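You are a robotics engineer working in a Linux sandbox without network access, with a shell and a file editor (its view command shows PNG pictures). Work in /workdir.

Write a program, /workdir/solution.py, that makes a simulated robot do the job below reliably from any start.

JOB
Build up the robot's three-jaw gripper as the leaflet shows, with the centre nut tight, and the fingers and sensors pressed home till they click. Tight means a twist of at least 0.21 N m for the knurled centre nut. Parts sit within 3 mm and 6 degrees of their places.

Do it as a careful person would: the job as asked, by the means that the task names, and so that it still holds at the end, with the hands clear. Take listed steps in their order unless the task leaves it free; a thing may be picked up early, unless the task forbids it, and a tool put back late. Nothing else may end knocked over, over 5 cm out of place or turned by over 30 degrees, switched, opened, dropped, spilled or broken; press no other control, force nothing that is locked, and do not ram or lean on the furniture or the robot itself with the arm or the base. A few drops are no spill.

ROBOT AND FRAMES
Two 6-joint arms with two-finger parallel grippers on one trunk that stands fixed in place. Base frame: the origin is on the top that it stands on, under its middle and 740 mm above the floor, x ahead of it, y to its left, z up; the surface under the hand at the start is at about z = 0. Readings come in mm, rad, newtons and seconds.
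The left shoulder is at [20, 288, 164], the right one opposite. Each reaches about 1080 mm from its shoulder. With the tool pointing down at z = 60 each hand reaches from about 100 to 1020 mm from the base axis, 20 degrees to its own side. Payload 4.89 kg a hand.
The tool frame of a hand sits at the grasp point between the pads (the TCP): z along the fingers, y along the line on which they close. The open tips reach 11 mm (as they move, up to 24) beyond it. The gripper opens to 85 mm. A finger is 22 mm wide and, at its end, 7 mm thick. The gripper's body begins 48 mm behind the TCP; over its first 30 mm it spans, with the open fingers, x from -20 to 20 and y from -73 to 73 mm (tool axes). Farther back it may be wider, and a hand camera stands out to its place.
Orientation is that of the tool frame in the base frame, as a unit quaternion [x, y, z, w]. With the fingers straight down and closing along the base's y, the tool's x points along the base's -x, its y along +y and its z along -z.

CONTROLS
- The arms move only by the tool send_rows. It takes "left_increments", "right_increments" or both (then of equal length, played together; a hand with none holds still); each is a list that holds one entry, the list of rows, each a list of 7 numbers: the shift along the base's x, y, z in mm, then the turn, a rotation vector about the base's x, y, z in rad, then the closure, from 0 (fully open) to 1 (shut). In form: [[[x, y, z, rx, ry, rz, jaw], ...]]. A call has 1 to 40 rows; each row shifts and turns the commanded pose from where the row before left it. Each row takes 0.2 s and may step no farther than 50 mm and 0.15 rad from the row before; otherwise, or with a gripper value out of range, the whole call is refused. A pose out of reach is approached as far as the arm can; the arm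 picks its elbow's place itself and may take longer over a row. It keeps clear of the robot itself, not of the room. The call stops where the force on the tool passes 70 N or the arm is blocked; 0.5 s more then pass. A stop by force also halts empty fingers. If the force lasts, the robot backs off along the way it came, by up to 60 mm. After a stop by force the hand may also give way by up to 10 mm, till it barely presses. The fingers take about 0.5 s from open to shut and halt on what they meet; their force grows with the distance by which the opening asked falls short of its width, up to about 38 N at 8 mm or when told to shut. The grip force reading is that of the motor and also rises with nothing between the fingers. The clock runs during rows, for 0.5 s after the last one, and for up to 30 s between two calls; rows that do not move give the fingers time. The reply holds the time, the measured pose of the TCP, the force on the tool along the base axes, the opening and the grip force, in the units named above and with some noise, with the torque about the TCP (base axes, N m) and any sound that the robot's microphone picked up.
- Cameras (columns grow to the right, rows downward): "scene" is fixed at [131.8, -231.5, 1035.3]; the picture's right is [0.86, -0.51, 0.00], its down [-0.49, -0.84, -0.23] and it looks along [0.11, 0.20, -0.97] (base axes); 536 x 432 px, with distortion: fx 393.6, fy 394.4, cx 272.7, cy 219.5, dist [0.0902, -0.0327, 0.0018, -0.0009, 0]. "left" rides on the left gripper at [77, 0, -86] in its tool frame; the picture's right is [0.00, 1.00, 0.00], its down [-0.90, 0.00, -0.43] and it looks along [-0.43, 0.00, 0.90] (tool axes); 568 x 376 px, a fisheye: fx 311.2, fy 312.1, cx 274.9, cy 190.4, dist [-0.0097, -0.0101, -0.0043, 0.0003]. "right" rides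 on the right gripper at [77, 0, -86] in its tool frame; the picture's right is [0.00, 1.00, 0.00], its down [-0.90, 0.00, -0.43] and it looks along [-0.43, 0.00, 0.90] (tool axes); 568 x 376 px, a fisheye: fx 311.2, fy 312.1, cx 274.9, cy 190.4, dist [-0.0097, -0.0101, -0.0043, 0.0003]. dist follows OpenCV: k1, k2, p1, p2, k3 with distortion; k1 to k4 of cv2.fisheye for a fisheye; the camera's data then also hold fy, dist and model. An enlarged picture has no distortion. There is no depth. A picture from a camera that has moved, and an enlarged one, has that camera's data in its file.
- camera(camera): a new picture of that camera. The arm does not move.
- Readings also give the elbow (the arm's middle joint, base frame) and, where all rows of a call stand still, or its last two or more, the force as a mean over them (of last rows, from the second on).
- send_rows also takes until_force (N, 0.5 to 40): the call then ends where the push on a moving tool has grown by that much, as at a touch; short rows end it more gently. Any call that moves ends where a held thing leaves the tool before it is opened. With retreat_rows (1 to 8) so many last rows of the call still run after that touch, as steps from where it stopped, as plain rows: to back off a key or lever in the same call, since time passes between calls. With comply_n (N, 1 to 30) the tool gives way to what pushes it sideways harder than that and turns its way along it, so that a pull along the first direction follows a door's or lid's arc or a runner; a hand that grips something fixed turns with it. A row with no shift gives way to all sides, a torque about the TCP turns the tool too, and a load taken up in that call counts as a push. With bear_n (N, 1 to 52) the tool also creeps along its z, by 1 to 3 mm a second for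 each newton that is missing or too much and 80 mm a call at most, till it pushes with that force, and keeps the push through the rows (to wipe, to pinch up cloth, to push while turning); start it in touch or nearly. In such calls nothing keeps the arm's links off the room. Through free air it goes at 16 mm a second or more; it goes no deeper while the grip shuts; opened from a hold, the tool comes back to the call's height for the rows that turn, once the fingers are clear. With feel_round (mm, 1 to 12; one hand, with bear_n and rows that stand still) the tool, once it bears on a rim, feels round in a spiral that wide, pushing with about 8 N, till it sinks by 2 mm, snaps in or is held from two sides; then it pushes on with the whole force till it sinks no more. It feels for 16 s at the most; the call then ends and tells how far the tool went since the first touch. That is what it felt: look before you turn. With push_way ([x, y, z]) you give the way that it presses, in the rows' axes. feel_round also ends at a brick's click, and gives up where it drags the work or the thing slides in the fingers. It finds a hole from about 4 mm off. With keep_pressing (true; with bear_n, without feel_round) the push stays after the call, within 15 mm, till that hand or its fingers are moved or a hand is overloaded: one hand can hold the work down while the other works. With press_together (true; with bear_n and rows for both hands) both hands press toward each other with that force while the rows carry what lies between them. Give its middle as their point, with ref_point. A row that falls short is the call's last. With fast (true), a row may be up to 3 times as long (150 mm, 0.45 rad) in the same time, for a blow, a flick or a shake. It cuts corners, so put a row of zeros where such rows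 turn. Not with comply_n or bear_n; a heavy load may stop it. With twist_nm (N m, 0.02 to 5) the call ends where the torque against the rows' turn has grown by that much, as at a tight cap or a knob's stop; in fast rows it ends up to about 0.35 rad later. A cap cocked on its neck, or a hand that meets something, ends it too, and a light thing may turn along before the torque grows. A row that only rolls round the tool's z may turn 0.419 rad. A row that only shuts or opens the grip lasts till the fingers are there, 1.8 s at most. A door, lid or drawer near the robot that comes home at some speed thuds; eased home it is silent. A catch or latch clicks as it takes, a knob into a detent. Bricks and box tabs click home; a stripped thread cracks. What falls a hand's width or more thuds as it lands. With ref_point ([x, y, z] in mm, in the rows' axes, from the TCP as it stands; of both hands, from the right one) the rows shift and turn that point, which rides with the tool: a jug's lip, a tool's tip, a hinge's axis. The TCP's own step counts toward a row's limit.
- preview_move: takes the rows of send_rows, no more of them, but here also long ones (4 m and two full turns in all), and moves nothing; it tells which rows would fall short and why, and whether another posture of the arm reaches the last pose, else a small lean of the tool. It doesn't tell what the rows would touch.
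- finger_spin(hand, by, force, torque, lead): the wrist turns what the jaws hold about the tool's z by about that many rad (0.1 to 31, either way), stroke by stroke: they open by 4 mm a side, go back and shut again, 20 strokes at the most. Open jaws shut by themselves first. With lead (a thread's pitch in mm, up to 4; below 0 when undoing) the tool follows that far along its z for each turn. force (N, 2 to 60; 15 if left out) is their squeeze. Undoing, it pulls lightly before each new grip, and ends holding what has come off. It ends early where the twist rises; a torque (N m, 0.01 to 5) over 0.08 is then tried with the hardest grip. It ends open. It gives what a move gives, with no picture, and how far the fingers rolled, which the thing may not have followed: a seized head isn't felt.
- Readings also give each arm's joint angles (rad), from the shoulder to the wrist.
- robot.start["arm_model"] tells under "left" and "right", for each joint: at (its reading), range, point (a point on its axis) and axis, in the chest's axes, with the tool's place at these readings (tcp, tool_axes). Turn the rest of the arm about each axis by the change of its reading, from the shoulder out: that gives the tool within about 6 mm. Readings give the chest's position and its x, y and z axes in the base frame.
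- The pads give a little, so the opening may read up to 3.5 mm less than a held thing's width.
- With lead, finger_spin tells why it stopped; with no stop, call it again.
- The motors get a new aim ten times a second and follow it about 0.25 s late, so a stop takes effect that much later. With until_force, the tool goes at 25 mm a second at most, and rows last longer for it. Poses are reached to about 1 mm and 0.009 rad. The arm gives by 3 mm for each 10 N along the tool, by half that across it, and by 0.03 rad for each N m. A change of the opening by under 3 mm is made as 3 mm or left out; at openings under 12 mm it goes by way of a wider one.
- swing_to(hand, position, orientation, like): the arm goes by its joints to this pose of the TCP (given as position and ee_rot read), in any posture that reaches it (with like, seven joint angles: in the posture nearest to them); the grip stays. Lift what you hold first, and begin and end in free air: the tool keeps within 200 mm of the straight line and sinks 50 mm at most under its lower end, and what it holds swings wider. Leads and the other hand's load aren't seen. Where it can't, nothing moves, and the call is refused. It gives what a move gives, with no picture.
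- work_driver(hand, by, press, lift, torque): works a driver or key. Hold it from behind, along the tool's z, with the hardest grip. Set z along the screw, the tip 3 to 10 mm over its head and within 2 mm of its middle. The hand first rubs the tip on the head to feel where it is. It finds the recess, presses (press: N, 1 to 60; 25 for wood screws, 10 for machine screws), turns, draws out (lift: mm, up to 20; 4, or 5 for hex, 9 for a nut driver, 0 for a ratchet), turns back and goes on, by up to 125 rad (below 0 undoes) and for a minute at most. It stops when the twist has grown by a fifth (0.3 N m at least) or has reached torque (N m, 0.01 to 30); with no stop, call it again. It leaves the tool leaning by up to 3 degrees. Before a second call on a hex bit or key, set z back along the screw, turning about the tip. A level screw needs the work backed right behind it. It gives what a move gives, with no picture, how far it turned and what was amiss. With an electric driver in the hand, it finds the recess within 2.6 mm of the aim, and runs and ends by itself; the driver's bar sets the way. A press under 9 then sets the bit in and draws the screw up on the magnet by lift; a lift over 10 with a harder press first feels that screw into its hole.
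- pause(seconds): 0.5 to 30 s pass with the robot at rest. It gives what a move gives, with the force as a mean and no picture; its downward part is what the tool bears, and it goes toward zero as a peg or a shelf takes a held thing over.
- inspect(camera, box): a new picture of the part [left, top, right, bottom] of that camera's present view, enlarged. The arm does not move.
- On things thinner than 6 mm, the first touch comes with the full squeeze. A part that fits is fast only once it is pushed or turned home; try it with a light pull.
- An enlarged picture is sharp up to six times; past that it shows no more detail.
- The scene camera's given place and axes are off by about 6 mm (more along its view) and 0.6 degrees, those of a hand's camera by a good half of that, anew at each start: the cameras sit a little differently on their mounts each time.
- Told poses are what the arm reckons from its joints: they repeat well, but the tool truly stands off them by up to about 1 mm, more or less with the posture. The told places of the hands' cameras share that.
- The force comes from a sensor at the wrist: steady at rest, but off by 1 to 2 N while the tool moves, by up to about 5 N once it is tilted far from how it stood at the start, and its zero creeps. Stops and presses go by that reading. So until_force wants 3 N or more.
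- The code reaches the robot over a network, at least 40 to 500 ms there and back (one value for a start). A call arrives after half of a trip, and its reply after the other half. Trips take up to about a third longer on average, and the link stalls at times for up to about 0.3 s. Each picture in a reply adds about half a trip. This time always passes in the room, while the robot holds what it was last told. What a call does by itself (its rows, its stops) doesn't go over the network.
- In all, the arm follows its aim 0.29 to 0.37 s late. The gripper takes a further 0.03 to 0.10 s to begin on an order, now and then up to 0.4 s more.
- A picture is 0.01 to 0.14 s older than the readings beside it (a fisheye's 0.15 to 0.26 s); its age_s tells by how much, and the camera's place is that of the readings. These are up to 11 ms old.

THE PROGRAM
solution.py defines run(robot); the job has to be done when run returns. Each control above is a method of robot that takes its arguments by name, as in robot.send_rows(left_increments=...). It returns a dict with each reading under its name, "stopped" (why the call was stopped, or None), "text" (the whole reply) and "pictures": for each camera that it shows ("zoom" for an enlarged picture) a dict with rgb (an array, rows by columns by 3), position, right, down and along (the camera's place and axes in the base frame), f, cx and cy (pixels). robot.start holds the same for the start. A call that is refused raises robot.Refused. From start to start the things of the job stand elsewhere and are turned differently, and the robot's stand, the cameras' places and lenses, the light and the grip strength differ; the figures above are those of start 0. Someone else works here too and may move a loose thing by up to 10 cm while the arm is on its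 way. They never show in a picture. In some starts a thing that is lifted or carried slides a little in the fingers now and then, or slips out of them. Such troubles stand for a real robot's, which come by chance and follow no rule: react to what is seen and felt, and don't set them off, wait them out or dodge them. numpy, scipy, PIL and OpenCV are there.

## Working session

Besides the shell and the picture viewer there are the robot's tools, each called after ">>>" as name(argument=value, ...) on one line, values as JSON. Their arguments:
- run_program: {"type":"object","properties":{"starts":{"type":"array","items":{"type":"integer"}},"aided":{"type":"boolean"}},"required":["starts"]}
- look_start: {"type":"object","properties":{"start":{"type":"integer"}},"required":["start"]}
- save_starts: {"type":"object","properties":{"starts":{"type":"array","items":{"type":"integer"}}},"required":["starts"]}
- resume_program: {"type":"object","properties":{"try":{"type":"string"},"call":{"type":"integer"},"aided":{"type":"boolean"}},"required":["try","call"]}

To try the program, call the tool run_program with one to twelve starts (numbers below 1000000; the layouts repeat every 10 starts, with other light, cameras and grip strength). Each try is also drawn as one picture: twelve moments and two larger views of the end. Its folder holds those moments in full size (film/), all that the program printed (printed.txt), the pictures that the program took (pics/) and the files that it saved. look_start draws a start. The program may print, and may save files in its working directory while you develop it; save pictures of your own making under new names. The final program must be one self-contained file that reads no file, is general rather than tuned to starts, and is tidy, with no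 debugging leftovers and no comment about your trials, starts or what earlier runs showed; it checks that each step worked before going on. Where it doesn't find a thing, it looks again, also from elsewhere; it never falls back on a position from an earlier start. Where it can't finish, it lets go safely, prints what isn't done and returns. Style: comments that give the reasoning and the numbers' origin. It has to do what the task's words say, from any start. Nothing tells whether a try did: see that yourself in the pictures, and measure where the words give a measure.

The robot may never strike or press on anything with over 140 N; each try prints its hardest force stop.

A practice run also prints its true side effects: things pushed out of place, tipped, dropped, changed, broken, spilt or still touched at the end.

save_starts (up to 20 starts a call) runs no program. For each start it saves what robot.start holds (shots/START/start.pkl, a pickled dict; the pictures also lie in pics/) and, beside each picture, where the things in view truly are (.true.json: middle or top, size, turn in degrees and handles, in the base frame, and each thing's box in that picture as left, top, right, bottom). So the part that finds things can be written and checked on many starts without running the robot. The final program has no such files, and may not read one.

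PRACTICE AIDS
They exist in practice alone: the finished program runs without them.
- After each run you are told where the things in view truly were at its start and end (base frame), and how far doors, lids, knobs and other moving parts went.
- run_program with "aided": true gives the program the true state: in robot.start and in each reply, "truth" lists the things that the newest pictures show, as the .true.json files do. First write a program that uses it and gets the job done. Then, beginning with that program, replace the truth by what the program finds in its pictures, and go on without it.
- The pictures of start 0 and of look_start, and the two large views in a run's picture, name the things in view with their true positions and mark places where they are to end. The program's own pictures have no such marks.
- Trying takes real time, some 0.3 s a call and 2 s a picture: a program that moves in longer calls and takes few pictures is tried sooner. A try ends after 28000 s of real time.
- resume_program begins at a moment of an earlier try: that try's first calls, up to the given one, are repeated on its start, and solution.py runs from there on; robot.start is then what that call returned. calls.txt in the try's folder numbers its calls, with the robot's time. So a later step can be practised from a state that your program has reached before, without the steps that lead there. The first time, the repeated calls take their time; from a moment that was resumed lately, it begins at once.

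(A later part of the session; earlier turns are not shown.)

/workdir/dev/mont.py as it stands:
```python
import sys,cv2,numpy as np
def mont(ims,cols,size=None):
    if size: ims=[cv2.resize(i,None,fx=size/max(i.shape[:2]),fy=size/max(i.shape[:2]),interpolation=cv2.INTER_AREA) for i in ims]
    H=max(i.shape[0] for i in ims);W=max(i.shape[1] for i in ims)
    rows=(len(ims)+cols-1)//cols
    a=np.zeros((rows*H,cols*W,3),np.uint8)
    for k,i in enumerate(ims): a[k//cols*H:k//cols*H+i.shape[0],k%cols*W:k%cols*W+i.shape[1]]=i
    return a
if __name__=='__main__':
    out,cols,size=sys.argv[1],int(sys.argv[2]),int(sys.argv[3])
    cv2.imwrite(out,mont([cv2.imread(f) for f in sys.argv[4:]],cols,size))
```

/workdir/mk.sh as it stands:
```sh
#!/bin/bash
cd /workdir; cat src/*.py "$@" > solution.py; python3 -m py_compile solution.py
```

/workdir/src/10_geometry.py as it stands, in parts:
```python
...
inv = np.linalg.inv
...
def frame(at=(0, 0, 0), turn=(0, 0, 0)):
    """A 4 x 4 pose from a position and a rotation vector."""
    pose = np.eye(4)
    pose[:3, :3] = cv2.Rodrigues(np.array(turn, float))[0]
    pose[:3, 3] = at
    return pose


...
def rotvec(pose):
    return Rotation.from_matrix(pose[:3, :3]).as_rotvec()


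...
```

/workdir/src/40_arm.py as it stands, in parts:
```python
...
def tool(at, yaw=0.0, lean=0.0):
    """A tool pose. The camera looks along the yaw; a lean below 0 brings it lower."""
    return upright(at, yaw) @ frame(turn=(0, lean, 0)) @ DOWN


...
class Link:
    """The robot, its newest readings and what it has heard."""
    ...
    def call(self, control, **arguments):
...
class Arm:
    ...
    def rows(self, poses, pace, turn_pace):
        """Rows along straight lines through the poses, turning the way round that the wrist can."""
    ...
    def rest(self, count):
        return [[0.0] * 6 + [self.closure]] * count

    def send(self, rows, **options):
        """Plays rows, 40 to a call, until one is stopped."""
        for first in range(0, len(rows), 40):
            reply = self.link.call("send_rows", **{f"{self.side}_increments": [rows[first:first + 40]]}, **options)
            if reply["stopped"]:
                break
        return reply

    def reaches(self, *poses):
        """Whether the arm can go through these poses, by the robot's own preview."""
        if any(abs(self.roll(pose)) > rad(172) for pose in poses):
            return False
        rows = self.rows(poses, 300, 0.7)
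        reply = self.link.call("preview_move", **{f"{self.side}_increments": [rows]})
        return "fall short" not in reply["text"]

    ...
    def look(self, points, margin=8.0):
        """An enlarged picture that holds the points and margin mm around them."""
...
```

```bash
cd /workdir; cd runs/008_start10; cut -c1-500 printed.txt; ls *.jpg | wc -l
```

```text
  cal [262.37 -46.65  64.4 ] rot [-0.  -0.1 -0.2] 0.87
  cal [259.8  -46.79  63.82] rot [ 0.2 -0.1 -0.2] 0.93
  cal [257.93 -49.15  65.34] rot [ 0.   0.1 -0.2] 0.94
  cal [256.39 -48.44  64.35] rot [ 0.2 -0.2 -0.2] 0.95
  cal [257.93 -52.26  65.57] rot [ 0.   0.2 -0.3] 0.92
  cal [262.32 -51.24  64.21] rot [-0.2 -0.2 -0.2] 0.92
right mount [-1.83  3.62 -2.33] rot [ 0.  -0.1 -0.2] body [260.4  -48.93  68.07] rot [ 0.   0.  -0.1] 0.9194968 [-0.06 -0.04 -0.05  0.08  0.01  0.02  0.57 -0.37  0.17 -0.52  0.36  0.05 -0.19 -0.03  0.02  0.12  0.07 -0.18]
bronze wedge ring table [165.19   3.42  -0.54] rot [  0.  -0. -78.] 0.92
  opening 20.0 30.0 [0.  0.  0.3]
  in hand [-0.18  0.98 -0.13] rot [0.1 0.  0. ] 0.84 abs [ -0.55  -0.86 -39.06] rot [  0.2   0.5 179.7] 20.0
  body [-0.31  0.1   0.08] rot [-0. -0.  0.] 0.92
  settled [-0.42  0.83 -0.27] rot [ 0.2  0.1 -0.1]
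  call 28
   #29 t=58 send_rows: stopped in row 22 (right hand): FORCE
  touch [-0.49 -0.35 -0.72] rot [ 0.1 -0.2  0.1] [0.  0.  0.5]
  seated [-0.49 -0.2  -1.06] rot [-0.2 -0.2 -0. ] 0.97
  truth [([260.0, -50.0, 67.0], [56.0, 79.0], -77.0, 0)]
base jaw table [200.2  122.07  -0.11] rot [ -0.    0.  -53.7] 0.71
  opening 10.0 29.8 [0.2 0.4 0.6]
  in hand [ 0.02  0.19 -0.02] rot [ 0.1  0.7 -0.6] 0.46 abs [  0.19  -0.25 -38.34] rot [ -1.8  -0.2 179.6] 10.0
  body [ 0.07  0.07 -0.01] rot [0. 0. 0.] 0.61
  settled [ 0.15  0.39 -1.01] rot [-0.2 -0.1  0.1]
  call 46
   #47 t=88 send_rows: stopped in row 4 (right hand): FORCE
  touch [-0.1  -0.75 11.91] rot [-0.2  0.2 -0.1] [0.  0.2 0.8]
  seated [ 0.12 -0.21  0.31] rot [0.4 0.4 1.2] 0.23
  truth [([290.0, -57.0, 73.0], [58.0, 88.0], -180.0, 57)]
base jaw table [323.18 151.     0.25] rot [ -0.   -0.  -58.6] 0.72
  opening 10.0 29.3 [ 0.3  0.6 -0.1]
  in hand [-1.04 -0.11 -0.35] rot [ 0.1  1.6 -0.2] 0.64 abs [  1.33  -0.7  -39.  ] rot [   2.3   -0.3 -180. ] 10.0
  body [-0.15  0.17  0.07] rot [-0.  0. -0.] 0.79
  settled [-0.44  0.38  0.35] rot [-0.  -0.   0.1]
  call 64
   #65 t=119 send_rows: stopped in row 8 (right hand): FORCE
  touch [ 0.15 -0.03  0.04] rot [ 0.3 -0.  -0.1] [-0.7 -0.1  0.6]
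  seated [-0.39  0.16 -0.33] rot [-0.1  1.1 -0.5] 0.79
  truth [([290.0, -57.0, 73.0], [58.0, 88.0], -180.0, 57), ([245.0, -24.0, 72.0], [56.0, 87.0], -60.0, 0)]
base jaw table [331.1  211.79  -0.36] rot [  0.    0.  -78.6] 0.75
  opening 10.0 29.9 [0.1 0.1 0.2]
  in hand [-1.54 -0.47 -0.23] rot [-0.3  2.8  0.4] 0.34 abs [  1.59   0.27 -38.88] rot [   4.6    0.4 -179.3] 5.9
  body [0.05 0.06 0.02] rot [-0.  0.  0.] 0.83
  settled [ 0.07  0.11 -0.09] rot [-0.   0.5  0.1]
  call 82
   #83 t=148 send_rows: stopped in row 5 (right hand): FORCE
  touch [0.11 0.18 8.8 ] rot [-0.  -0.5 -0. ] [-0.1  0.4  0.4]
  seated [0.4  0.22 1.57] rot [ 1.2  2.4 -0.7] 0.67
  truth [([290.0, -57.0, 73.0], [58.0, 88.0], -180.0, 57), ([245.0, -24.0, 72.0], [56.0, 87.0], -60.0, 0), ([244.0, -77.0, 72.0], [56.0, 87.0], -120.0, 0)]
slotted cover table [ 243.53 -183.05    0.27] rot [  0.    0.  -17.3] 0.91
  opening 33.5 30.0 [-0.3  0.2  0.2]
  in hand [-0.59  0.25 -0.91] rot [0.2 0.1 0.4] 0.84 abs [  2.71   0.41 -35.03] rot [  0.3  -0.  -59.6] 33.5
  body [-0.04 -0.16 -0.1 ] rot [ 0.   0.  -0.1] 0.86
  settled [ 0.04 -0.43  0.22] rot [-0.2  0.1 -0.1]
  call 100
   #101 t=176 send_rows: stopped in row 12 (right hand): FORCE
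  touch [ 0.8  -0.11 10.6 ] rot [ 0.1 -0.4  0.1] [-0.6 -0.3  0.5]
  seated [-0.04  0.01  1.25] rot [0.6 0.3 0.1] 0.39
  truth [([260.0, -50.0, 86.0], [71.0, 101.0], -91.0, 6)]
knurled centre nut table [149.13 179.71  -0.4 ] rot [ -0.  -0. -85.] 0.87
  opening 28.1 30.2 [-0.5  0.1  0.3]
  in hand [ 0.06 -0.67 -0.38] rot [0.6 0.2 0. ] 0.96 abs [ -0.69   0.76 -30.07] rot [ -0.1   0.3 179.7] 28.1
  body [0. 0. 0.] rot [ 0.  0. -0.] 0.0
  settled [-0.16 -0.11  0.24] rot [-0.1 -0.  -0.1]
  call 118
   #119 t=206 send_rows: stopped in row 4 (right hand): FORCE
  touch [-0.03 -0.05  8.56] rot [-0.1  0.   0.1] [-0.1  0.7  0.8]
   #120 t=269 finger_spin: fingers rolled: 18.326 | strokes: 7
  spin [-2.89  1.02  7.06] rot [  -0.3   -0.2 -150.2] [ 0.2 -0.4 -0.4] 42.4
   #121 t=330 finger_spin: fingers rolled: 15.708 | strokes: 6
  spin [-3.5   1.08  6.86] rot [  -0.2    0.2 -150.6] [-0.1 -0.2 -0.5] 41.3
   #122 t=391 finger_spin: fingers rolled: 15.708 | strokes: 6
  spin [-3.55  0.64  7.15] rot [   0.4   -0.5 -151. ] [-0.2  0.   0. ] 41.6
  seated [ 0.24 -0.06  0.11] rot [ 0.2  0.2 -0. ] 0.18
  truth [([260.0, -50.0, 104.0], [93.0, 114.0], -111.0, 6)]
gripper finger table [ 140.31 -153.12    0.18] rot [   0.    0. -117.] 0.94
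  opening 14.9 29.7 [-0.6  0.2  0.5]
  in hand [ 0.87 -0.46 -0.2 ] rot [-0.   0.5 -0. ] 0.81 abs [ -1.01   1.18 -31.61] rot [ -0.1   0.1 180. ] 14.9
  body [0. 0. 0.] rot [ 0.  0. -0.] 0.0
  jaw [-0.07 -0.29 -0.  ] rot [ 0.  -0.  -0.1] 0.17
  settled [-0.69 -0.09  0.48] rot [-0.3 -0.2 -0.1]
  call 139
   #140 t=420 send_rows: stopped in row 4 (right hand): FORCE
  touch [-0.92 -0.01 10.41] rot [-0.2  0.4  0.1] [-1.3 -0.2  2.1]
  press [-1.66 -0.75  1.01] rot [-0.1  0.3  0. ] [-0.7 -0.1 27.4] 14.9
SETBACK the right arm fell short [292.6 -50.3 144. ] rot [  -0.2 -179.7   -0. ] 22.7
[{'name': 'gripper finger', 'centre': [290.0, -48.0, 108.0], 'size': [15.0, 15.0, 44.0], 'yaw': -118.0, 'tilt': 6, 'foot_top_z': [85.0, 130.0]}, {'name': 'gripper finger', 'centre': [180.0, -280.0, 22.0], 'size': [15.0, 15.0, 44.0], 'yaw': -78.0, 'tilt': 0, 'foot_top_z': [0.0, 44.0]}, {'name': 'gripper finger', 'centre': [292.0, -330.0, 22.0], 'size': [15.0, 15.0, 44.0], 'yaw': -73.0, 'tilt': 0, 'foot_top_z': [0.0, 44.0]}]
   #147 t=433 send_rows: right hand out of reach, approached as far as the arm can: row 13 (row 13: the arm would meet the robot's body; short by 26.0 mm and 0.0 rad)
SETBACK the right arm fell short [ 179.5 -279.8  154.2] rot [  0.  179.9  -0.4] 28.9
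[{'name': 'gripper finger', 'centre': [290.0, -48.0, 108.0], 'size': [15.0, 15.0, 44.0], 'yaw': -118.0, 'tilt': 6, 'foot_top_z': [85.0, 130.0]}, {'name': 'gripper finger', 'centre': [180.0, -280.0, 22.0], 'size': [15.0, 15.0, 44.0], 'yaw': -78.0, 'tilt': 0, 'foot_top_z': [0.0, 44.0]}, {'name': 'gripper finger', 'centre': [292.0, -330.0, 22.0], 'size': [15.0, 15.0, 44.0], 'yaw': -73.0, 'tilt': 0, 'foot_top_z': [0.0, 44.0]}]
   #151 t=441 send_rows: right hand out of reach, approached as far as the arm can: row 19 (row 19: the arm would meet the robot's body; short by 26.0 mm and 0.0 rad)
SETBACK the right arm fell short [ 179.1 -279.5  154.7] rot [  -0.2 -179.9   -0.4] 28.9
[{'name': 'gripper finger', 'centre': [290.0, -48.0, 108.0], 'size': [15.0, 15.0, 44.0], 'yaw': -118.0, 'tilt': 6, 'foot_top_z': [85.0, 130.0]}, {'name': 'gripper finger', 'centre': [180.0, -280.0, 22.0], 'size': [15.0, 15.0, 44.0], 'yaw': -78.0, 'tilt': 0, 'foot_top_z': [0.0, 44.0]}, {'name': 'gripper finger', 'centre': [292.0, -330.0, 22.0], 'size': [15.0, 15.0, 44.0], 'yaw': -73.0, 'tilt': 0, 'foot_top_z': [0.0, 44.0]}]
jaw sensor table [ 90.93 262.52   6.04] rot [ -0.  -0. -94.] 0.81
  opening 13.5 29.4 [-0.7 -0.1  0. ]
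  in hand [ 0.23  1.04 -0.1 ] rot [ 1.  -0.1 -0. ] 0.38 abs [  2.74  -0.75 -51.05] rot [  -0.1   -1.2 -179.8] 13.5
  body [ 0.23 -0.04 -0.07] rot [0.  0.  0.1] 0.72
  settled [0.33 0.14 0.55] rot [ 0.1 -0.2 -0.3]
  call 167
   #168 t=471 send_rows: stopped in row 4 (right hand): FORCE
  touch [-0.29  0.15 16.46] rot [0.1 0.2 0.3] [-0.3 -0.4  0.4]
   #169 t=474 send_rows: heard: snap
  press [-0.01 -0.36 -2.24] rot [0.1 0.2 0.3] [-6.2 -4.2 18. ] 13.5
  seated [ 0.46 -0.28 -0.28] rot [ 0.  -0.4  0. ] 0.81
  truth [([289.0, -100.0, 63.0], [36.0, 89.0], -73.0, 0)]
23
```

```bash
cd /workdir/runs/008_start10; ls -l --time-style=full-iso *.jpg | awk '{print $7,$9}' | head -30; python3 ../../dev/mont.py ../../v/a.png 4 450 o*hover.jpg o04*seated.jpg o06*seated.jpg o10*seated.jpg o17*seated.jpg
```

```text
09:16:20.374784461 o017_table.jpg
09:16:36.172131550 o025_hover.jpg
09:16:51.961675693 o032_seated.jpg
09:16:58.410076286 o035_table.jpg
09:17:18.384285332 o043_hover.jpg
09:17:31.266208536 o050_seated.jpg
09:17:39.491772089 o053_table.jpg
09:17:55.675704305 o061_hover.jpg
09:18:07.931231551 o068_seated.jpg
09:18:14.179631000 o071_table.jpg
09:18:32.139277854 o079_hover.jpg
09:18:44.029455920 o086_seated.jpg
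09:18:50.127777352 o089_table.jpg
09:19:14.778977974 o097_hover.jpg
09:19:34.779280496 o104_seated.jpg
09:19:45.601541550 o107_table.jpg
09:20:09.259281950 o115_hover.jpg
09:25:57.667700342 o125_seated.jpg
09:26:08.325085355 o128_table.jpg
09:26:30.906725827 o136_hover.jpg
09:27:41.530867041 o156_table.jpg
09:28:05.671302044 o164_hover.jpg
09:28:30.453400533 o172_seated.jpg[ WARN:0@0.020] global loadsave.cpp:275 findDecoder imread_('o04*seated.jpg'): can't open/read file: check file path/integrity
Traceback (most recent call last):
  File "/workdir/runs/008_start10/../../dev/mont.py", line 11, in <module>
    cv2.imwrite(out,mont([cv2.imread(f) for f in sys.argv[4:]],cols,size))
                    ~~~~^^^^^^^^^^^^^^^^^^^^^^^^^^^^^^^^^^^^^^^^^^^^^^^^^
  File "/workdir/runs/008_start10/../../dev/mont.py", line 3, in mont
    if size: ims=[cv2.resize(i,None,fx=size/max(i.shape[:2]),fy=size/max(i.shape[:2]),interpolation=cv2.INTER_AREA) for i in ims]
                                                ^^^^^^^
AttributeError: 'NoneType' object has no attribute 'shape'
```

View /workdir/v/a.png

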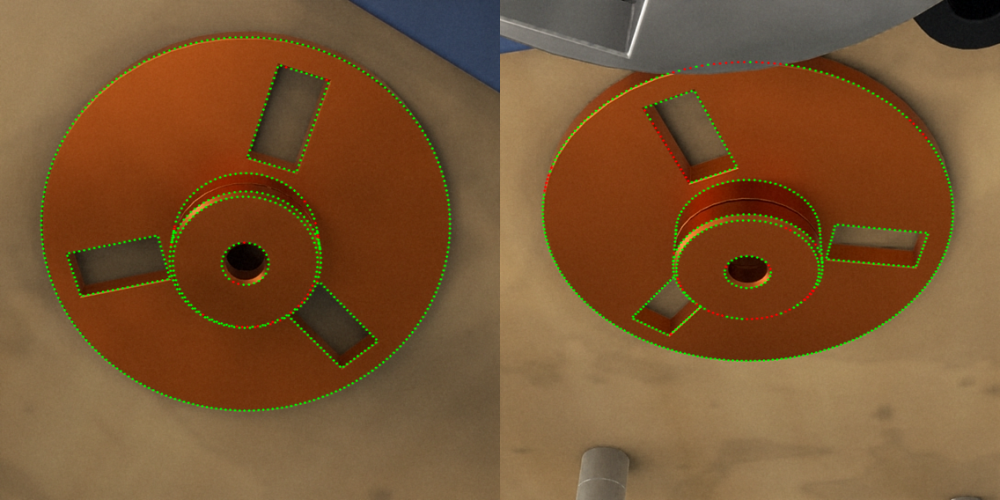

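```bash
cd /workdir/runs/008_start10; python3 ../../dev/mont.py ../../v/a.png 4 450 o*hover.jpg o050_seated.jpg o068_seated.jpg o104_seated.jpg o172_seated.jpg
```

```text
(no output)
```

View /workdir/v/a.png

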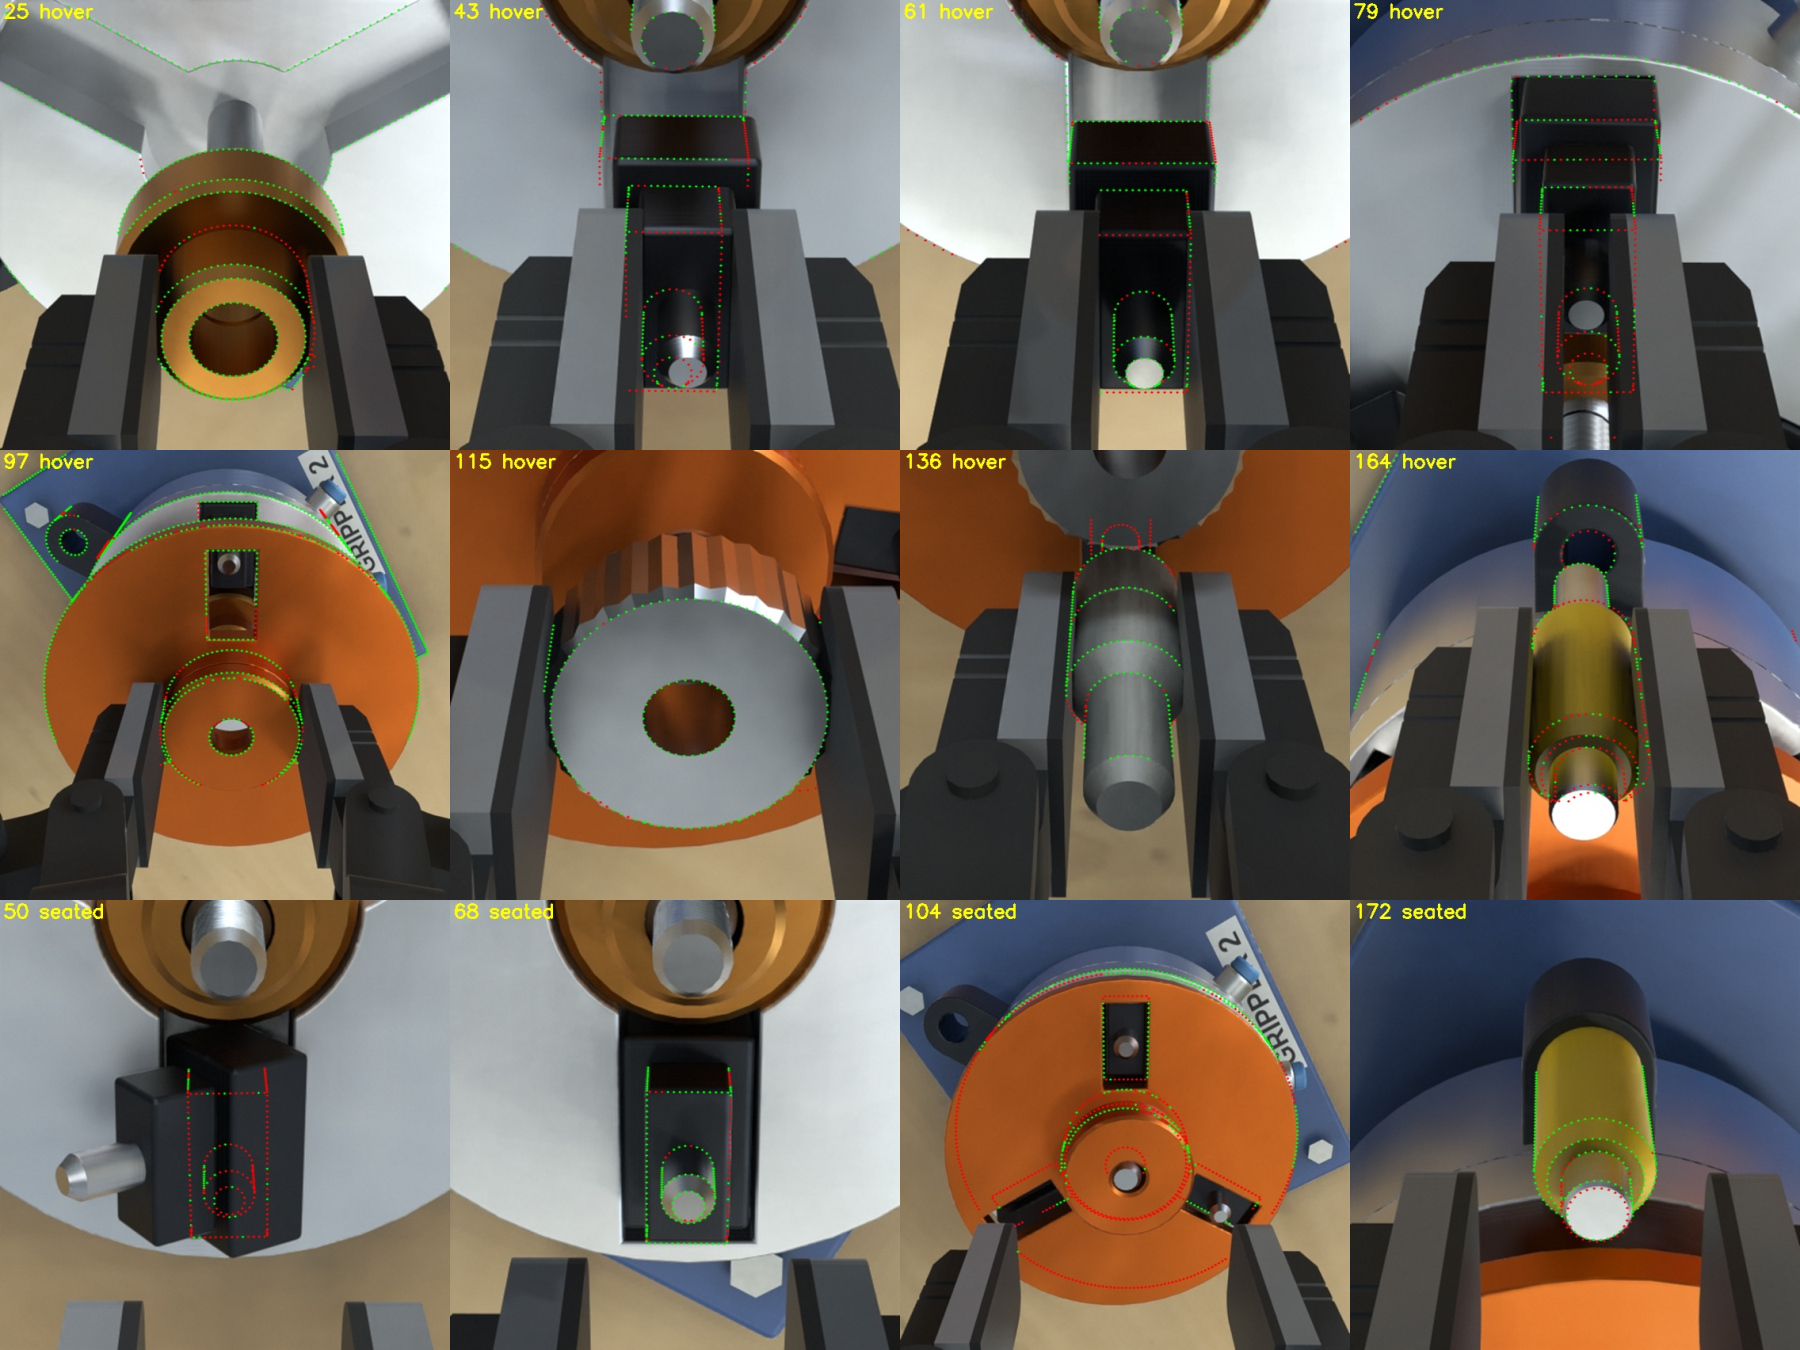

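```bash
cd /workdir; cat > dev/exp2.py <<'EOF'

def run(robot):
    link=Link(robot); R=Arm(link,'right'); t0=time.time(); print('wall',time.strftime('%H:%M:%S'))
    cmd=R.pose
    def go(rows,tag,**k):
        nonlocal cmd
        t=time.time()
        for r in rows:
            c=frame(turn=r[3:6])@cmd; c[:3,3]=cmd[:3,3]+r[:3]; cmd=c
        ts=link.now['t']; R.send(rows,**k); p=R.pose
        print(tag,'err',(p[:3,3]-cmd[:3,3]).round(2),(rotvec(p@inv(cmd))*1000).round(0),'sim %.1f real %.1f'%(link.now['t']-ts,time.time()-t))
    go(R.rows([tool((300,-50,200),1)],35,.14),'far')
    for i in range(2): go(R.rest(1),'rest')
    for d in (.1,.1,.3,.3,.3,-.3,-.3,-.3,1,1,-1,-1,3,3,-3,-3): go([[d,0,0,0,0,0,0]],'x%g'%d)
    for d in (-1,-1,-3,-3,-10,-10): go([[0,0,d,0,0,0,0]],'z%g'%d)
    for d in (-1,-1): go([[0,0,d,0,0,0,0]]*5,'zz%g'%d,until_force=5)
    for d in (.005,.005,-.005): go([[0,0,0,d,0,0,0]],'r%g'%d)
    go(R.rest(20),'rest20')
    t=time.time(); R.look([260,-50,60],50); print('zoom',time.time()-t)
    t=time.time(); link.call('camera',camera='right'); print('cam',time.time()-t)
    t=time.time(); R.reaches(tool((200,200,100),2)); print('prev',time.time()-t)
    print('wall',time.strftime('%H:%M:%S'))
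EOF
./mk.sh dev/hooks.py dev/exp2.py
```

```text
(no output)
```

>>> run_program(starts=[10,1,2,3])

```text
start 10: the program ran to its end; ended at 37 s after 34 calls; force stops 0; side effects: none; picture: runs/009_start10/film.png
truly, at the start (base frame, mm): bronze wedge ring middle [165.0, 2.0, 11.0], turned -78.0 degrees; base jaw middle [200.0, 121.0, 16.0], turned -54.0 degrees; base jaw middle [323.0, 150.0, 16.0], turned -58.0 degrees; base jaw middle [331.0, 210.0, 16.0], turned -78.0 degrees; slotted cover middle [243.0, -184.0, 9.0], turned -107.0 degrees; knurled centre nut middle [148.0, 178.0, 9.0], turned -85.0 degrees; gripper finger middle [139.0, -154.0, 22.0], turned -117.0 degrees; gripper finger middle [180.0, -280.0, 22.0], turned -78.0 degrees; gripper finger middle [292.0, -330.0, 22.0], turned -73.0 degrees; jaw sensor middle [93.0, 305.0, 33.0], turned -94.0 degrees; jaw sensor middle [90.0, 261.0, 33.0], turned -94.0 degrees; lid middle [615.0, -550.0, 160.0], turned -90.0 degrees; leaflet middle [654.0, -20.0, 133.0], turned -89.0 degrees; travel mug middle [615.0, -550.0, 77.0], turned -90.0 degrees; tape measure middle [615.0, 380.0, 33.0], turned -65.0 degrees
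truly, at the end (base frame, mm): bronze wedge ring middle [165.0, 2.0, 11.0], turned -78.0 degrees; base jaw middle [200.0, 121.0, 16.0], turned -54.0 degrees; base jaw middle [323.0, 150.0, 16.0], turned -58.0 degrees; base jaw middle [331.0, 210.0, 16.0], turned -78.0 degrees; slotted cover middle [243.0, -184.0, 9.0], turned -107.0 degrees; knurled centre nut middle [148.0, 178.0, 9.0], turned -85.0 degrees; gripper finger middle [139.0, -154.0, 22.0], turned -117.0 degrees; gripper finger middle [180.0, -280.0, 22.0], turned -78.0 degrees; gripper finger middle [292.0, -330.0, 22.0], turned -73.0 degrees; jaw sensor middle [93.0, 305.0, 33.0], turned -94.0 degrees; jaw sensor middle [90.0, 261.0, 33.0], turned -94.0 degrees; leaflet middle [654.0, -20.0, 133.0], turned -89.0 degrees; tape measure middle [615.0, 380.0, 33.0], turned -65.0 degrees; sensor block middle [92.0, 283.0, 12.0], turned -94.0 degrees
wall 09:31:29
far err [-0.8  0.5 -0.8] [-4. -0.  2.] sim 3.1 real 3.4
rest err [-0.5  0.3 -0.7] [-4. -2. -1.] sim 0.9 real 1.0
rest err [-0.5  0.3 -0.7] [-4. -2. -1.] sim 1.0 real 1.6
x0.1 err [-0.6  0.3 -0.7] [-4. -2. -1.] sim 0.9 real 1.3
x0.1 err [-0.7  0.3 -0.7] [-4. -2. -1.] sim 0.9 real 2.2
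x0.3 err [-1.   0.3 -0.7] [-4. -2. -1.] sim 1.0 real 1.0
x0.3 err [ 0.1  0.5 -0.8] [-4. -2. -1.] sim 0.9 real 1.0
x0.3 err [-0.3  0.5 -0.8] [-4. -2. -1.] sim 0.9 real 1.1
x-0.3 err [-0.   0.5 -0.8] [-4. -2. -1.] sim 0.9 real 1.5
x-0.3 err [ 0.3  0.5 -0.8] [-4. -2. -1.] sim 0.9 real 1.1
x-0.3 err [-0.6  0.3 -0.6] [-4. -2. -1.] sim 1.0 real 2.2
x1 err [-0.5  0.3 -0.6] [-4. -2. -1.] sim 0.9 real 1.0
x1 err [-0.6 -0.8 -0.5] [-4. -2. -1.] sim 0.9 real 1.3
x-1 err [-0.8  0.2 -0.6] [-4. -2. -1.] sim 0.9 real 1.2
x-1 err [-0.6  0.3 -0.6] [-4. -2. -1.] sim 1.0 real 1.1
x3 err [-0.5 -0.3 -0.8] [-2. -1. -1.] sim 0.9 real 1.0
x3 err [-0.4  0.1 -0.9] [-4. -2. -1.] sim 0.9 real 2.2
x-3 err [-0.6 -0.5 -0.9] [-4. -2. -1.] sim 0.9 real 1.3
x-3 err [-0.4  0.3  0.1] [-4. -2. -1.] sim 0.9 real 0.9
z-1 err [-0.8  0.1  0.1] [-4. -2. -1.] sim 1.0 real 1.1
z-1 err [-0.7  0.1 -0.1] [-4. -2. -1.] sim 0.9 real 1.1
z-3 err [-0.6  0.2  0.1] [-4. -2. -1.] sim 0.9 real 1.3
z-3 err [-0.3  0.1 -0.2] [-4. -2. -1.] sim 1.0 real 2.2
z-10 err [-0.6  0.3  0.1] [-4. -2. -1.] sim 0.9 real 1.3
z-10 err [-0.6  0.  -0.7] [-4. -2. -1.] sim 0.9 real 1.3
zz-1 err [-0.5  0.1  0.2] [-4. -2. -1.] sim 1.7 real 1.9
zz-1 err [-0.5  0.2 -0.6] [-4. -2. -1.] sim 1.8 real 2.3
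r0.005 err [-0.5  0.1 -0.7] [1. 1. 1.] sim 0.9 real 2.2
r0.005 err [-0.4  0.1 -0.6] [-4.  1.  1.] sim 0.9 real 1.2
r-0.005 err [-0.4  0.1 -0.6] [1. 1. 1.] sim 0.9 real 1.1
rest20 err [-0.4  0.1 -0.6] [1. 1. 1.] sim 4.8 real 5.0
zoom 4.13990330696106
cam 3.759164571762085
prev 0.30467891693115234
wall 09:32:27

start 1: the program ran to its end; ended at 41 s after 34 calls; force stops 0; side effects: none; picture: runs/009_start1/film.png
truly, at the start (base frame, mm): bronze wedge ring middle [151.0, -26.0, 11.0], turned -82.0 degrees; base jaw middle [274.0, 91.0, 16.0], turned -121.0 degrees; base jaw middle [183.0, 36.0, 16.0], turned -128.0 degrees; base jaw middle [231.0, 147.0, 16.0], turned -87.0 degrees; slotted cover middle [294.0, -247.0, 9.0], turned -98.0 degrees; knurled centre nut middle [123.0, 113.0, 9.0], turned -93.0 degrees; gripper finger middle [198.0, -166.0, 22.0], turned -77.0 degrees; gripper finger middle [299.0, -352.0, 22.0], turned -68.0 degrees; gripper finger middle [209.0, -371.0, 22.0], turned -122.0 degrees; jaw sensor middle [129.0, 255.0, 33.0], turned -65.0 degrees; jaw sensor middle [148.0, 215.0, 33.0], turned -65.0 degrees; lid middle [615.0, -550.0, 160.0], turned -90.0 degrees; travel mug middle [615.0, -550.0, 77.0], turned -90.0 degrees; leaflet middle [648.0, -25.0, 133.0], turned -93.0 degrees
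truly, at the end (base frame, mm): bronze wedge ring middle [151.0, -26.0, 11.0], turned -82.0 degrees; base jaw middle [274.0, 91.0, 16.0], turned -121.0 degrees; base jaw middle [183.0, 36.0, 16.0], turned -128.0 degrees; base jaw middle [231.0, 147.0, 16.0], turned -87.0 degrees; slotted cover middle [294.0, -247.0, 9.0], turned -98.0 degrees; knurled centre nut middle [123.0, 113.0, 9.0], turned -93.0 degrees; gripper finger middle [198.0, -166.0, 22.0], turned -77.0 degrees; gripper finger middle [299.0, -352.0, 22.0], turned -68.0 degrees; gripper finger middle [209.0, -371.0, 22.0], turned -122.0 degrees; jaw sensor middle [129.0, 255.0, 33.0], turned -65.0 degrees; jaw sensor middle [148.0, 215.0, 33.0], turned -65.0 degrees; leaflet middle [648.0, -25.0, 133.0], turned -93.0 degrees; sensor block middle [139.0, 235.0, 12.0], turned -65.0 degrees
wall 09:31:28
far err [-1.   0.1  0.7] [-3. -4. -3.] sim 3.8 real 4.2
rest err [-0.5 -0.2  0.6] [ 2. -4. -3.] sim 1.0 real 1.2
rest err [-0.5 -0.1  0.6] [ 2. -4. -3.] sim 1.0 real 1.5
x0.1 err [-0.6 -0.2  0.6] [ 2. -4. -3.] sim 1.1 real 2.6
x0.1 err [-0.7 -0.1  0.6] [ 2. -4. -3.] sim 1.0 real 1.1
x0.3 err [-1.  -0.1  0.6] [ 2. -4. -3.] sim 1.0 real 1.1
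x0.3 err [-0.5 -0.5  0.5] [ 2. -4. -3.] sim 1.1 real 1.2
x0.3 err [-0.2  0.2  0.6] [ 2. -4. -3.] sim 1.0 real 1.2
x-0.3 err [0.1 0.1 0.7] [ 2. -4. -3.] sim 1.1 real 2.2
x-0.3 err [0.4 0.1 0.7] [ 2. -4. -3.] sim 1.0 real 1.1
x-0.3 err [-0.6 -0.1  0.6] [ 2. -4. -3.] sim 1.0 real 1.1
x1 err [0.1 0.2 0.4] [ 2. -4. -3.] sim 1.0 real 1.0
x1 err [-0.3 -0.6  0.4] [ 2. -4. -3.] sim 1.1 real 1.4
x-1 err [-0.  -0.1  0.3] [ 2. -4. -3.] sim 1.0 real 2.3
x-1 err [-0.7 -0.2  0.4] [ 2. -4. -3.] sim 1.0 real 1.2
x3 err [-0.1  0.   0.2] [ 2. -4. -3.] sim 1.0 real 1.2
x3 err [-0.1  0.2  0.3] [ 2. -4. -3.] sim 1.0 real 1.3
x-3 err [ 0.1 -0.3  0.3] [ 2. -4. -3.] sim 1.1 real 1.4
x-3 err [-0.9 -0.2  0.1] [ 2. -4. -3.] sim 1.0 real 2.4
z-1 err [-0.8 -0.2  1.1] [ 2. -4. -3.] sim 1.0 real 1.2
z-1 err [-0.7 -0.1  1.2] [ 2. -4. -3.] sim 1.0 real 1.2
z-3 err [-0.5 -0.1  1. ] [ 2. -4. -3.] sim 1.1 real 1.1
z-3 err [-0.6 -0.4  1. ] [ 2. -4. -3.] sim 1.0 real 1.2
z-10 err [-0.7 -0.2  0.8] [ 2. -4. -3.] sim 1.0 real 2.2
z-10 err [-0.8 -0.2  0.7] [ 2. -4. -3.] sim 1.1 real 1.5
zz-1 err [-0.7 -0.2  1.2] [ 2. -4. -3.] sim 1.8 real 1.9
zz-1 err [-0.7 -0.3  0.3] [ 2. -4. -3.] sim 2.0 real 2.1
r0.005 err [-0.6 -0.3  0.5] [-3. -4. -3.] sim 1.0 real 2.3
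r0.005 err [-0.6 -0.5  0.4] [ 4. -1. -3.] sim 1.0 real 1.1
r-0.005 err [-0.6 -0.2  0.4] [-3. -4. -3.] sim 1.1 real 1.3
rest20 err [-0.6 -0.3  0.4] [-3. -4. -3.] sim 4.8 real 5.4
zoom 4.850966215133667
cam 4.276363134384155
prev 0.40973520278930664
wall 09:32:31

start 2: the program ran to its end; ended at 39 s after 34 calls; force stops 0; side effects: none; picture: runs/009_start2/film.png
truly, at the start (base frame, mm): bronze wedge ring middle [236.0, 91.0, 11.0], turned -95.0 degrees; base jaw middle [252.0, 176.0, 16.0], turned -113.0 degrees; base jaw middle [205.0, 193.0, 16.0], turned -62.0 degrees; base jaw middle [159.0, 150.0, 16.0], turned -74.0 degrees; slotted cover middle [194.0, -136.0, 9.0], turned -74.0 degrees; knurled centre nut middle [103.0, 120.0, 9.0], turned -109.0 degrees; gripper finger middle [299.0, -257.0, 22.0], turned -105.0 degrees; gripper finger middle [318.0, -213.0, 22.0], turned -84.0 degrees; gripper finger middle [218.0, -362.0, 22.0], turned -78.0 degrees; jaw sensor middle [189.0, 329.0, 33.0], turned -94.0 degrees; jaw sensor middle [186.0, 285.0, 33.0], turned -94.0 degrees; leaflet middle [583.0, 65.0, 133.0], turned -70.0 degrees; lid middle [615.0, -500.0, 160.0], turned -90.0 degrees; travel mug middle [615.0, -500.0, 77.0], turned -90.0 degrees
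truly, at the end (base frame, mm): bronze wedge ring middle [236.0, 91.0, 11.0], turned -95.0 degrees; base jaw middle [252.0, 176.0, 16.0], turned -113.0 degrees; base jaw middle [205.0, 193.0, 16.0], turned -62.0 degrees; base jaw middle [159.0, 150.0, 16.0], turned -74.0 degrees; slotted cover middle [194.0, -136.0, 9.0], turned -74.0 degrees; knurled centre nut middle [103.0, 120.0, 9.0], turned -109.0 degrees; gripper finger middle [299.0, -257.0, 22.0], turned -105.0 degrees; gripper finger middle [318.0, -213.0, 22.0], turned -84.0 degrees; gripper finger middle [218.0, -362.0, 22.0], turned -78.0 degrees; jaw sensor middle [189.0, 329.0, 33.0], turned -94.0 degrees; jaw sensor middle [186.0, 285.0, 33.0], turned -94.0 degrees; leaflet middle [583.0, 65.0, 133.0], turned -70.0 degrees; sensor block middle [187.0, 307.0, 12.0], turned -94.0 degrees
wall 09:31:27
far err [-1.   0.   0.1] [-5.  4. -1.] sim 2.9 real 3.5
rest err [-0.5 -0.3  0.4] [-0.  4. -3.] sim 1.0 real 1.1
rest err [-0.5 -0.3  0.4] [-0.  4. -3.] sim 1.0 real 1.1
x0.1 err [-0.6 -0.3  0.4] [-0.  4. -3.] sim 1.0 real 1.1
x0.1 err [ 0.1 -0.2  0.3] [-0.  4. -3.] sim 1.1 real 3.1
x0.3 err [-0.1 -0.2  0.3] [-0.  4. -3.] sim 1.0 real 1.1
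x0.3 err [-0.4 -0.2  0.3] [-0.  4. -3.] sim 1.0 real 1.1
x0.3 err [-0.7 -0.2  0.3] [-0.  4. -3.] sim 0.9 real 1.2
x-0.3 err [-0.4 -0.2  0.3] [-0.  4. -3.] sim 1.0 real 1.2
x-0.3 err [-0.1 -0.2  0.3] [-0.  4. -3.] sim 1.0 real 2.1
x-0.3 err [ 0.2 -0.2  0.3] [-0.  4. -3.] sim 1.1 real 1.2
x1 err [ 0.3 -0.4  0.4] [-0.  4. -3.] sim 0.9 real 1.0
x1 err [ 0.3 -0.4  0.3] [-0.  4. -3.] sim 1.0 real 0.9
x-1 err [ 0.3 -0.3  0.3] [-0.  4. -3.] sim 1.0 real 1.1
x-1 err [ 0.4 -0.3  0.3] [-0.  4. -3.] sim 1.0 real 1.4
x3 err [-0.3 -0.5  0.3] [-0.  4. -3.] sim 1.0 real 2.2
x3 err [-0.2 -0.7  0.1] [-0.  4. -3.] sim 1.0 real 1.0
x-3 err [ 0.2 -0.4  0.1] [-0.  4. -3.] sim 1.0 real 1.3
x-3 err [-0.  -0.2  0.1] [-0.  4. -3.] sim 1.0 real 1.1
z-1 err [ 0.3 -0.4 -0.3] [-0.  4. -3.] sim 1.0 real 1.2
z-1 err [ 0.1 -0.2 -0.1] [-0.  4. -3.] sim 0.9 real 1.4
z-3 err [ 0.2 -0.3  0.2] [-0.  4. -3.] sim 1.0 real 2.2
z-3 err [ 0.2 -0.3  0.2] [-0.  4. -3.] sim 1.0 real 1.0
z-10 err [ 0.4 -0.1  0.9] [-0.  4. -3.] sim 1.0 real 1.0
z-10 err [ 0.4 -0.2  0.3] [-0.  4. -3.] sim 1.0 real 1.1
zz-1 err [ 0.3 -0.3  0.6] [-0.  4. -3.] sim 1.9 real 2.1
zz-1 err [0.4 0.  0. ] [-0.  4. -3.] sim 1.8 real 3.3
r0.005 err [0.4 0.  0.1] [-5.  4. -3.] sim 0.9 real 1.2
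r0.005 err [ 0.4 -0.1  0. ] [-1.  5. -3.] sim 1.0 real 1.1
r-0.005 err [ 0.4 -0.1  0.1] [ 3.  2. -3.] sim 1.0 real 1.1
rest20 err [ 0.4 -0.1  0.1] [ 3.  2. -3.] sim 4.8 real 5.1
zoom 4.201819658279419
cam 4.204984426498413
prev 0.7100491523742676
wall 09:32:26

start 3: the program ran to its end; ended at 37 s after 34 calls; force stops 0; side effects: none; picture: runs/009_start3/film.png
truly, at the start (base frame, mm): bronze wedge ring middle [150.0, 32.0, 11.0], turned -120.0 degrees; base jaw middle [296.0, 88.0, 16.0], turned -117.0 degrees; base jaw middle [353.0, 143.0, 16.0], turned -68.0 degrees; base jaw middle [390.0, 260.0, 16.0], turned -93.0 degrees; slotted cover middle [372.0, -152.0, 9.0], turned -93.0 degrees; knurled centre nut middle [101.0, 114.0, 9.0], turned -93.0 degrees; gripper finger middle [233.0, -215.0, 22.0], turned -69.0 degrees; gripper finger middle [105.0, -319.0, 22.0], turned -61.0 degrees; gripper finger middle [287.0, -400.0, 22.0], turned -106.0 degrees; jaw sensor middle [111.0, 265.0, 33.0], turned -81.0 degrees; jaw sensor middle [118.0, 222.0, 33.0], turned -81.0 degrees; lid middle [615.0, -550.0, 160.0], turned -90.0 degrees; leaflet middle [629.0, -158.0, 133.0], turned -86.0 degrees; travel mug middle [615.0, -550.0, 77.0], turned -90.0 degrees
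truly, at the end (base frame, mm): bronze wedge ring middle [150.0, 32.0, 11.0], turned -120.0 degrees; base jaw middle [296.0, 88.0, 16.0], turned -117.0 degrees; base jaw middle [353.0, 143.0, 16.0], turned -68.0 degrees; base jaw middle [390.0, 260.0, 16.0], turned -93.0 degrees; slotted cover middle [372.0, -152.0, 9.0], turned -93.0 degrees; knurled centre nut middle [101.0, 114.0, 9.0], turned -93.0 degrees; gripper finger middle [233.0, -215.0, 22.0], turned -69.0 degrees; gripper finger middle [105.0, -319.0, 22.0], turned -61.0 degrees; gripper finger middle [287.0, -400.0, 22.0], turned -106.0 degrees; jaw sensor middle [111.0, 265.0, 33.0], turned -81.0 degrees; jaw sensor middle [118.0, 222.0, 33.0], turned -81.0 degrees; leaflet middle [629.0, -158.0, 133.0], turned -86.0 degrees; sensor block middle [115.0, 244.0, 12.0], turned -81.0 degrees
: head pan, tilt: [0.012, 1.175]
x-0.3 err [ 0.4 -1.  -0.3] [-3. -4.  2.] sim 1.0 real 1.0
   #11 t=12 send_rows: head pan, tilt: [0.012, 1.175]
x-0.3 err [ 0.7 -1.  -0.3] [-3. -4.  2.] sim 0.9 real 2.2
   #12 t=14 send_rows: head pan, tilt: [0.012, 1.175]
x1 err [-0.2 -1.  -0.3] [ 0. -4.  2.] sim 1.0 real 1.3
   #13 t=14 send_rows: head pan, tilt: [0.012, 1.175]
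x1 err [ 0.5 -0.7 -0.3] [-3. -4.  2.] sim 0.9 real 1.0
   #14 t=15 send_rows: head pan, tilt: [0.012, 1.175]
x-1 err [ 0.3 -0.8 -0.4] [ 0. -4.  2.] sim 1.0 real 1.0
   #15 t=16 send_rows: head pan, tilt: [0.012, 1.175]
x-1 err [ 0.5 -0.9 -0.2] [ 0. -4.  2.] sim 1.0 real 1.1
   #16 t=17 send_rows: head pan, tilt: [0.012, 1.175]
x3 err [ 0.5 -1.1 -0.5] [-2. -1.  2.] sim 0.9 real 1.4
   #17 t=18 send_rows: head pan, tilt: [0.012, 1.175]
x3 err [ 0.6 -0.6 -0.1] [-2. -1.  2.] sim 1.0 real 2.3
   #18 t=19 send_rows: head pan, tilt: [0.012, 1.175]
x-3 err [ 0.5 -0.8 -0.1] [ 0. -4.  2.] sim 0.9 real 1.2
   #19 t=20 send_rows: head pan, tilt: [0.012, 1.175]
x-3 err [ 0.2 -0.8 -0.2] [ 0. -4.  2.] sim 1.0 real 1.2
   #20 t=21 send_rows: head pan, tilt: [0.012, 1.175]
z-1 err [ 0.3 -0.7  0.7] [-3. -4.  2.] sim 0.9 real 1.4
   #21 t=22 send_rows: head pan, tilt: [0.012, 1.175]
z-1 err [ 0.5 -0.7  0.7] [-3. -4.  2.] sim 1.0 real 1.3
   #22 t=23 send_rows: head pan, tilt: [0.012, 1.175]
z-3 err [ 0.6 -1.   0.5] [-3. -4.  2.] sim 0.9 real 1.4
   #23 t=24 send_rows: head pan, tilt: [0.012, 1.175]
z-3 err [ 0.6 -0.7  0.2] [-3. -4.  2.] sim 1.0 real 2.2
   #24 t=25 send_rows: head pan, tilt: [0.012, 1.175]
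z-10 err [ 0.3 -0.9  0.1] [-3. -4.  2.] sim 0.9 real 1.0
   #25 t=26 send_rows: head pan, tilt: [0.012, 1.175]
z-10 err [ 0.6 -0.8  0.5] [-3. -4.  2.] sim 1.0 real 1.2
   #26 t=28 send_rows: head pan, tilt: [0.012, 1.175]
zz-1 err [ 0.7 -0.8  0.2] [-3. -4.  2.] sim 1.7 real 2.1
   #27 t=29 send_rows: head pan, tilt: [0.012, 1.175]
zz-1 err [ 0.6 -0.8  0. ] [-3. -4.  2.] sim 1.8 real 2.3
   #28 t=30 send_rows: head pan, tilt: [0.012, 1.175]
r0.005 err [ 0.6 -0.9 -0.1] [ 3. -2.  2.] sim 0.9 real 2.3
   #29 t=31 send_rows: head pan, tilt: [0.012, 1.175]
r0.005 err [ 0.7 -0.9  0. ] [-2. -2.  2.] sim 1.0 real 1.2
   #30 t=32 send_rows: head pan, tilt: [0.012, 1.175]
r-0.005 err [ 0.7 -0.8 -0.1] [ 3. -2.  2.] sim 0.9 real 1.1
   #31 t=37 send_rows: head pan, tilt: [0.012, 1.175]
rest20 err [ 0.7 -0.8 -0.1] [ 3. -2.  2.] sim 4.8 real 5.1
zoom 4.388462066650391
cam 3.8589022159576416
prev 0.2928192615509033
wall 09:32:25
```

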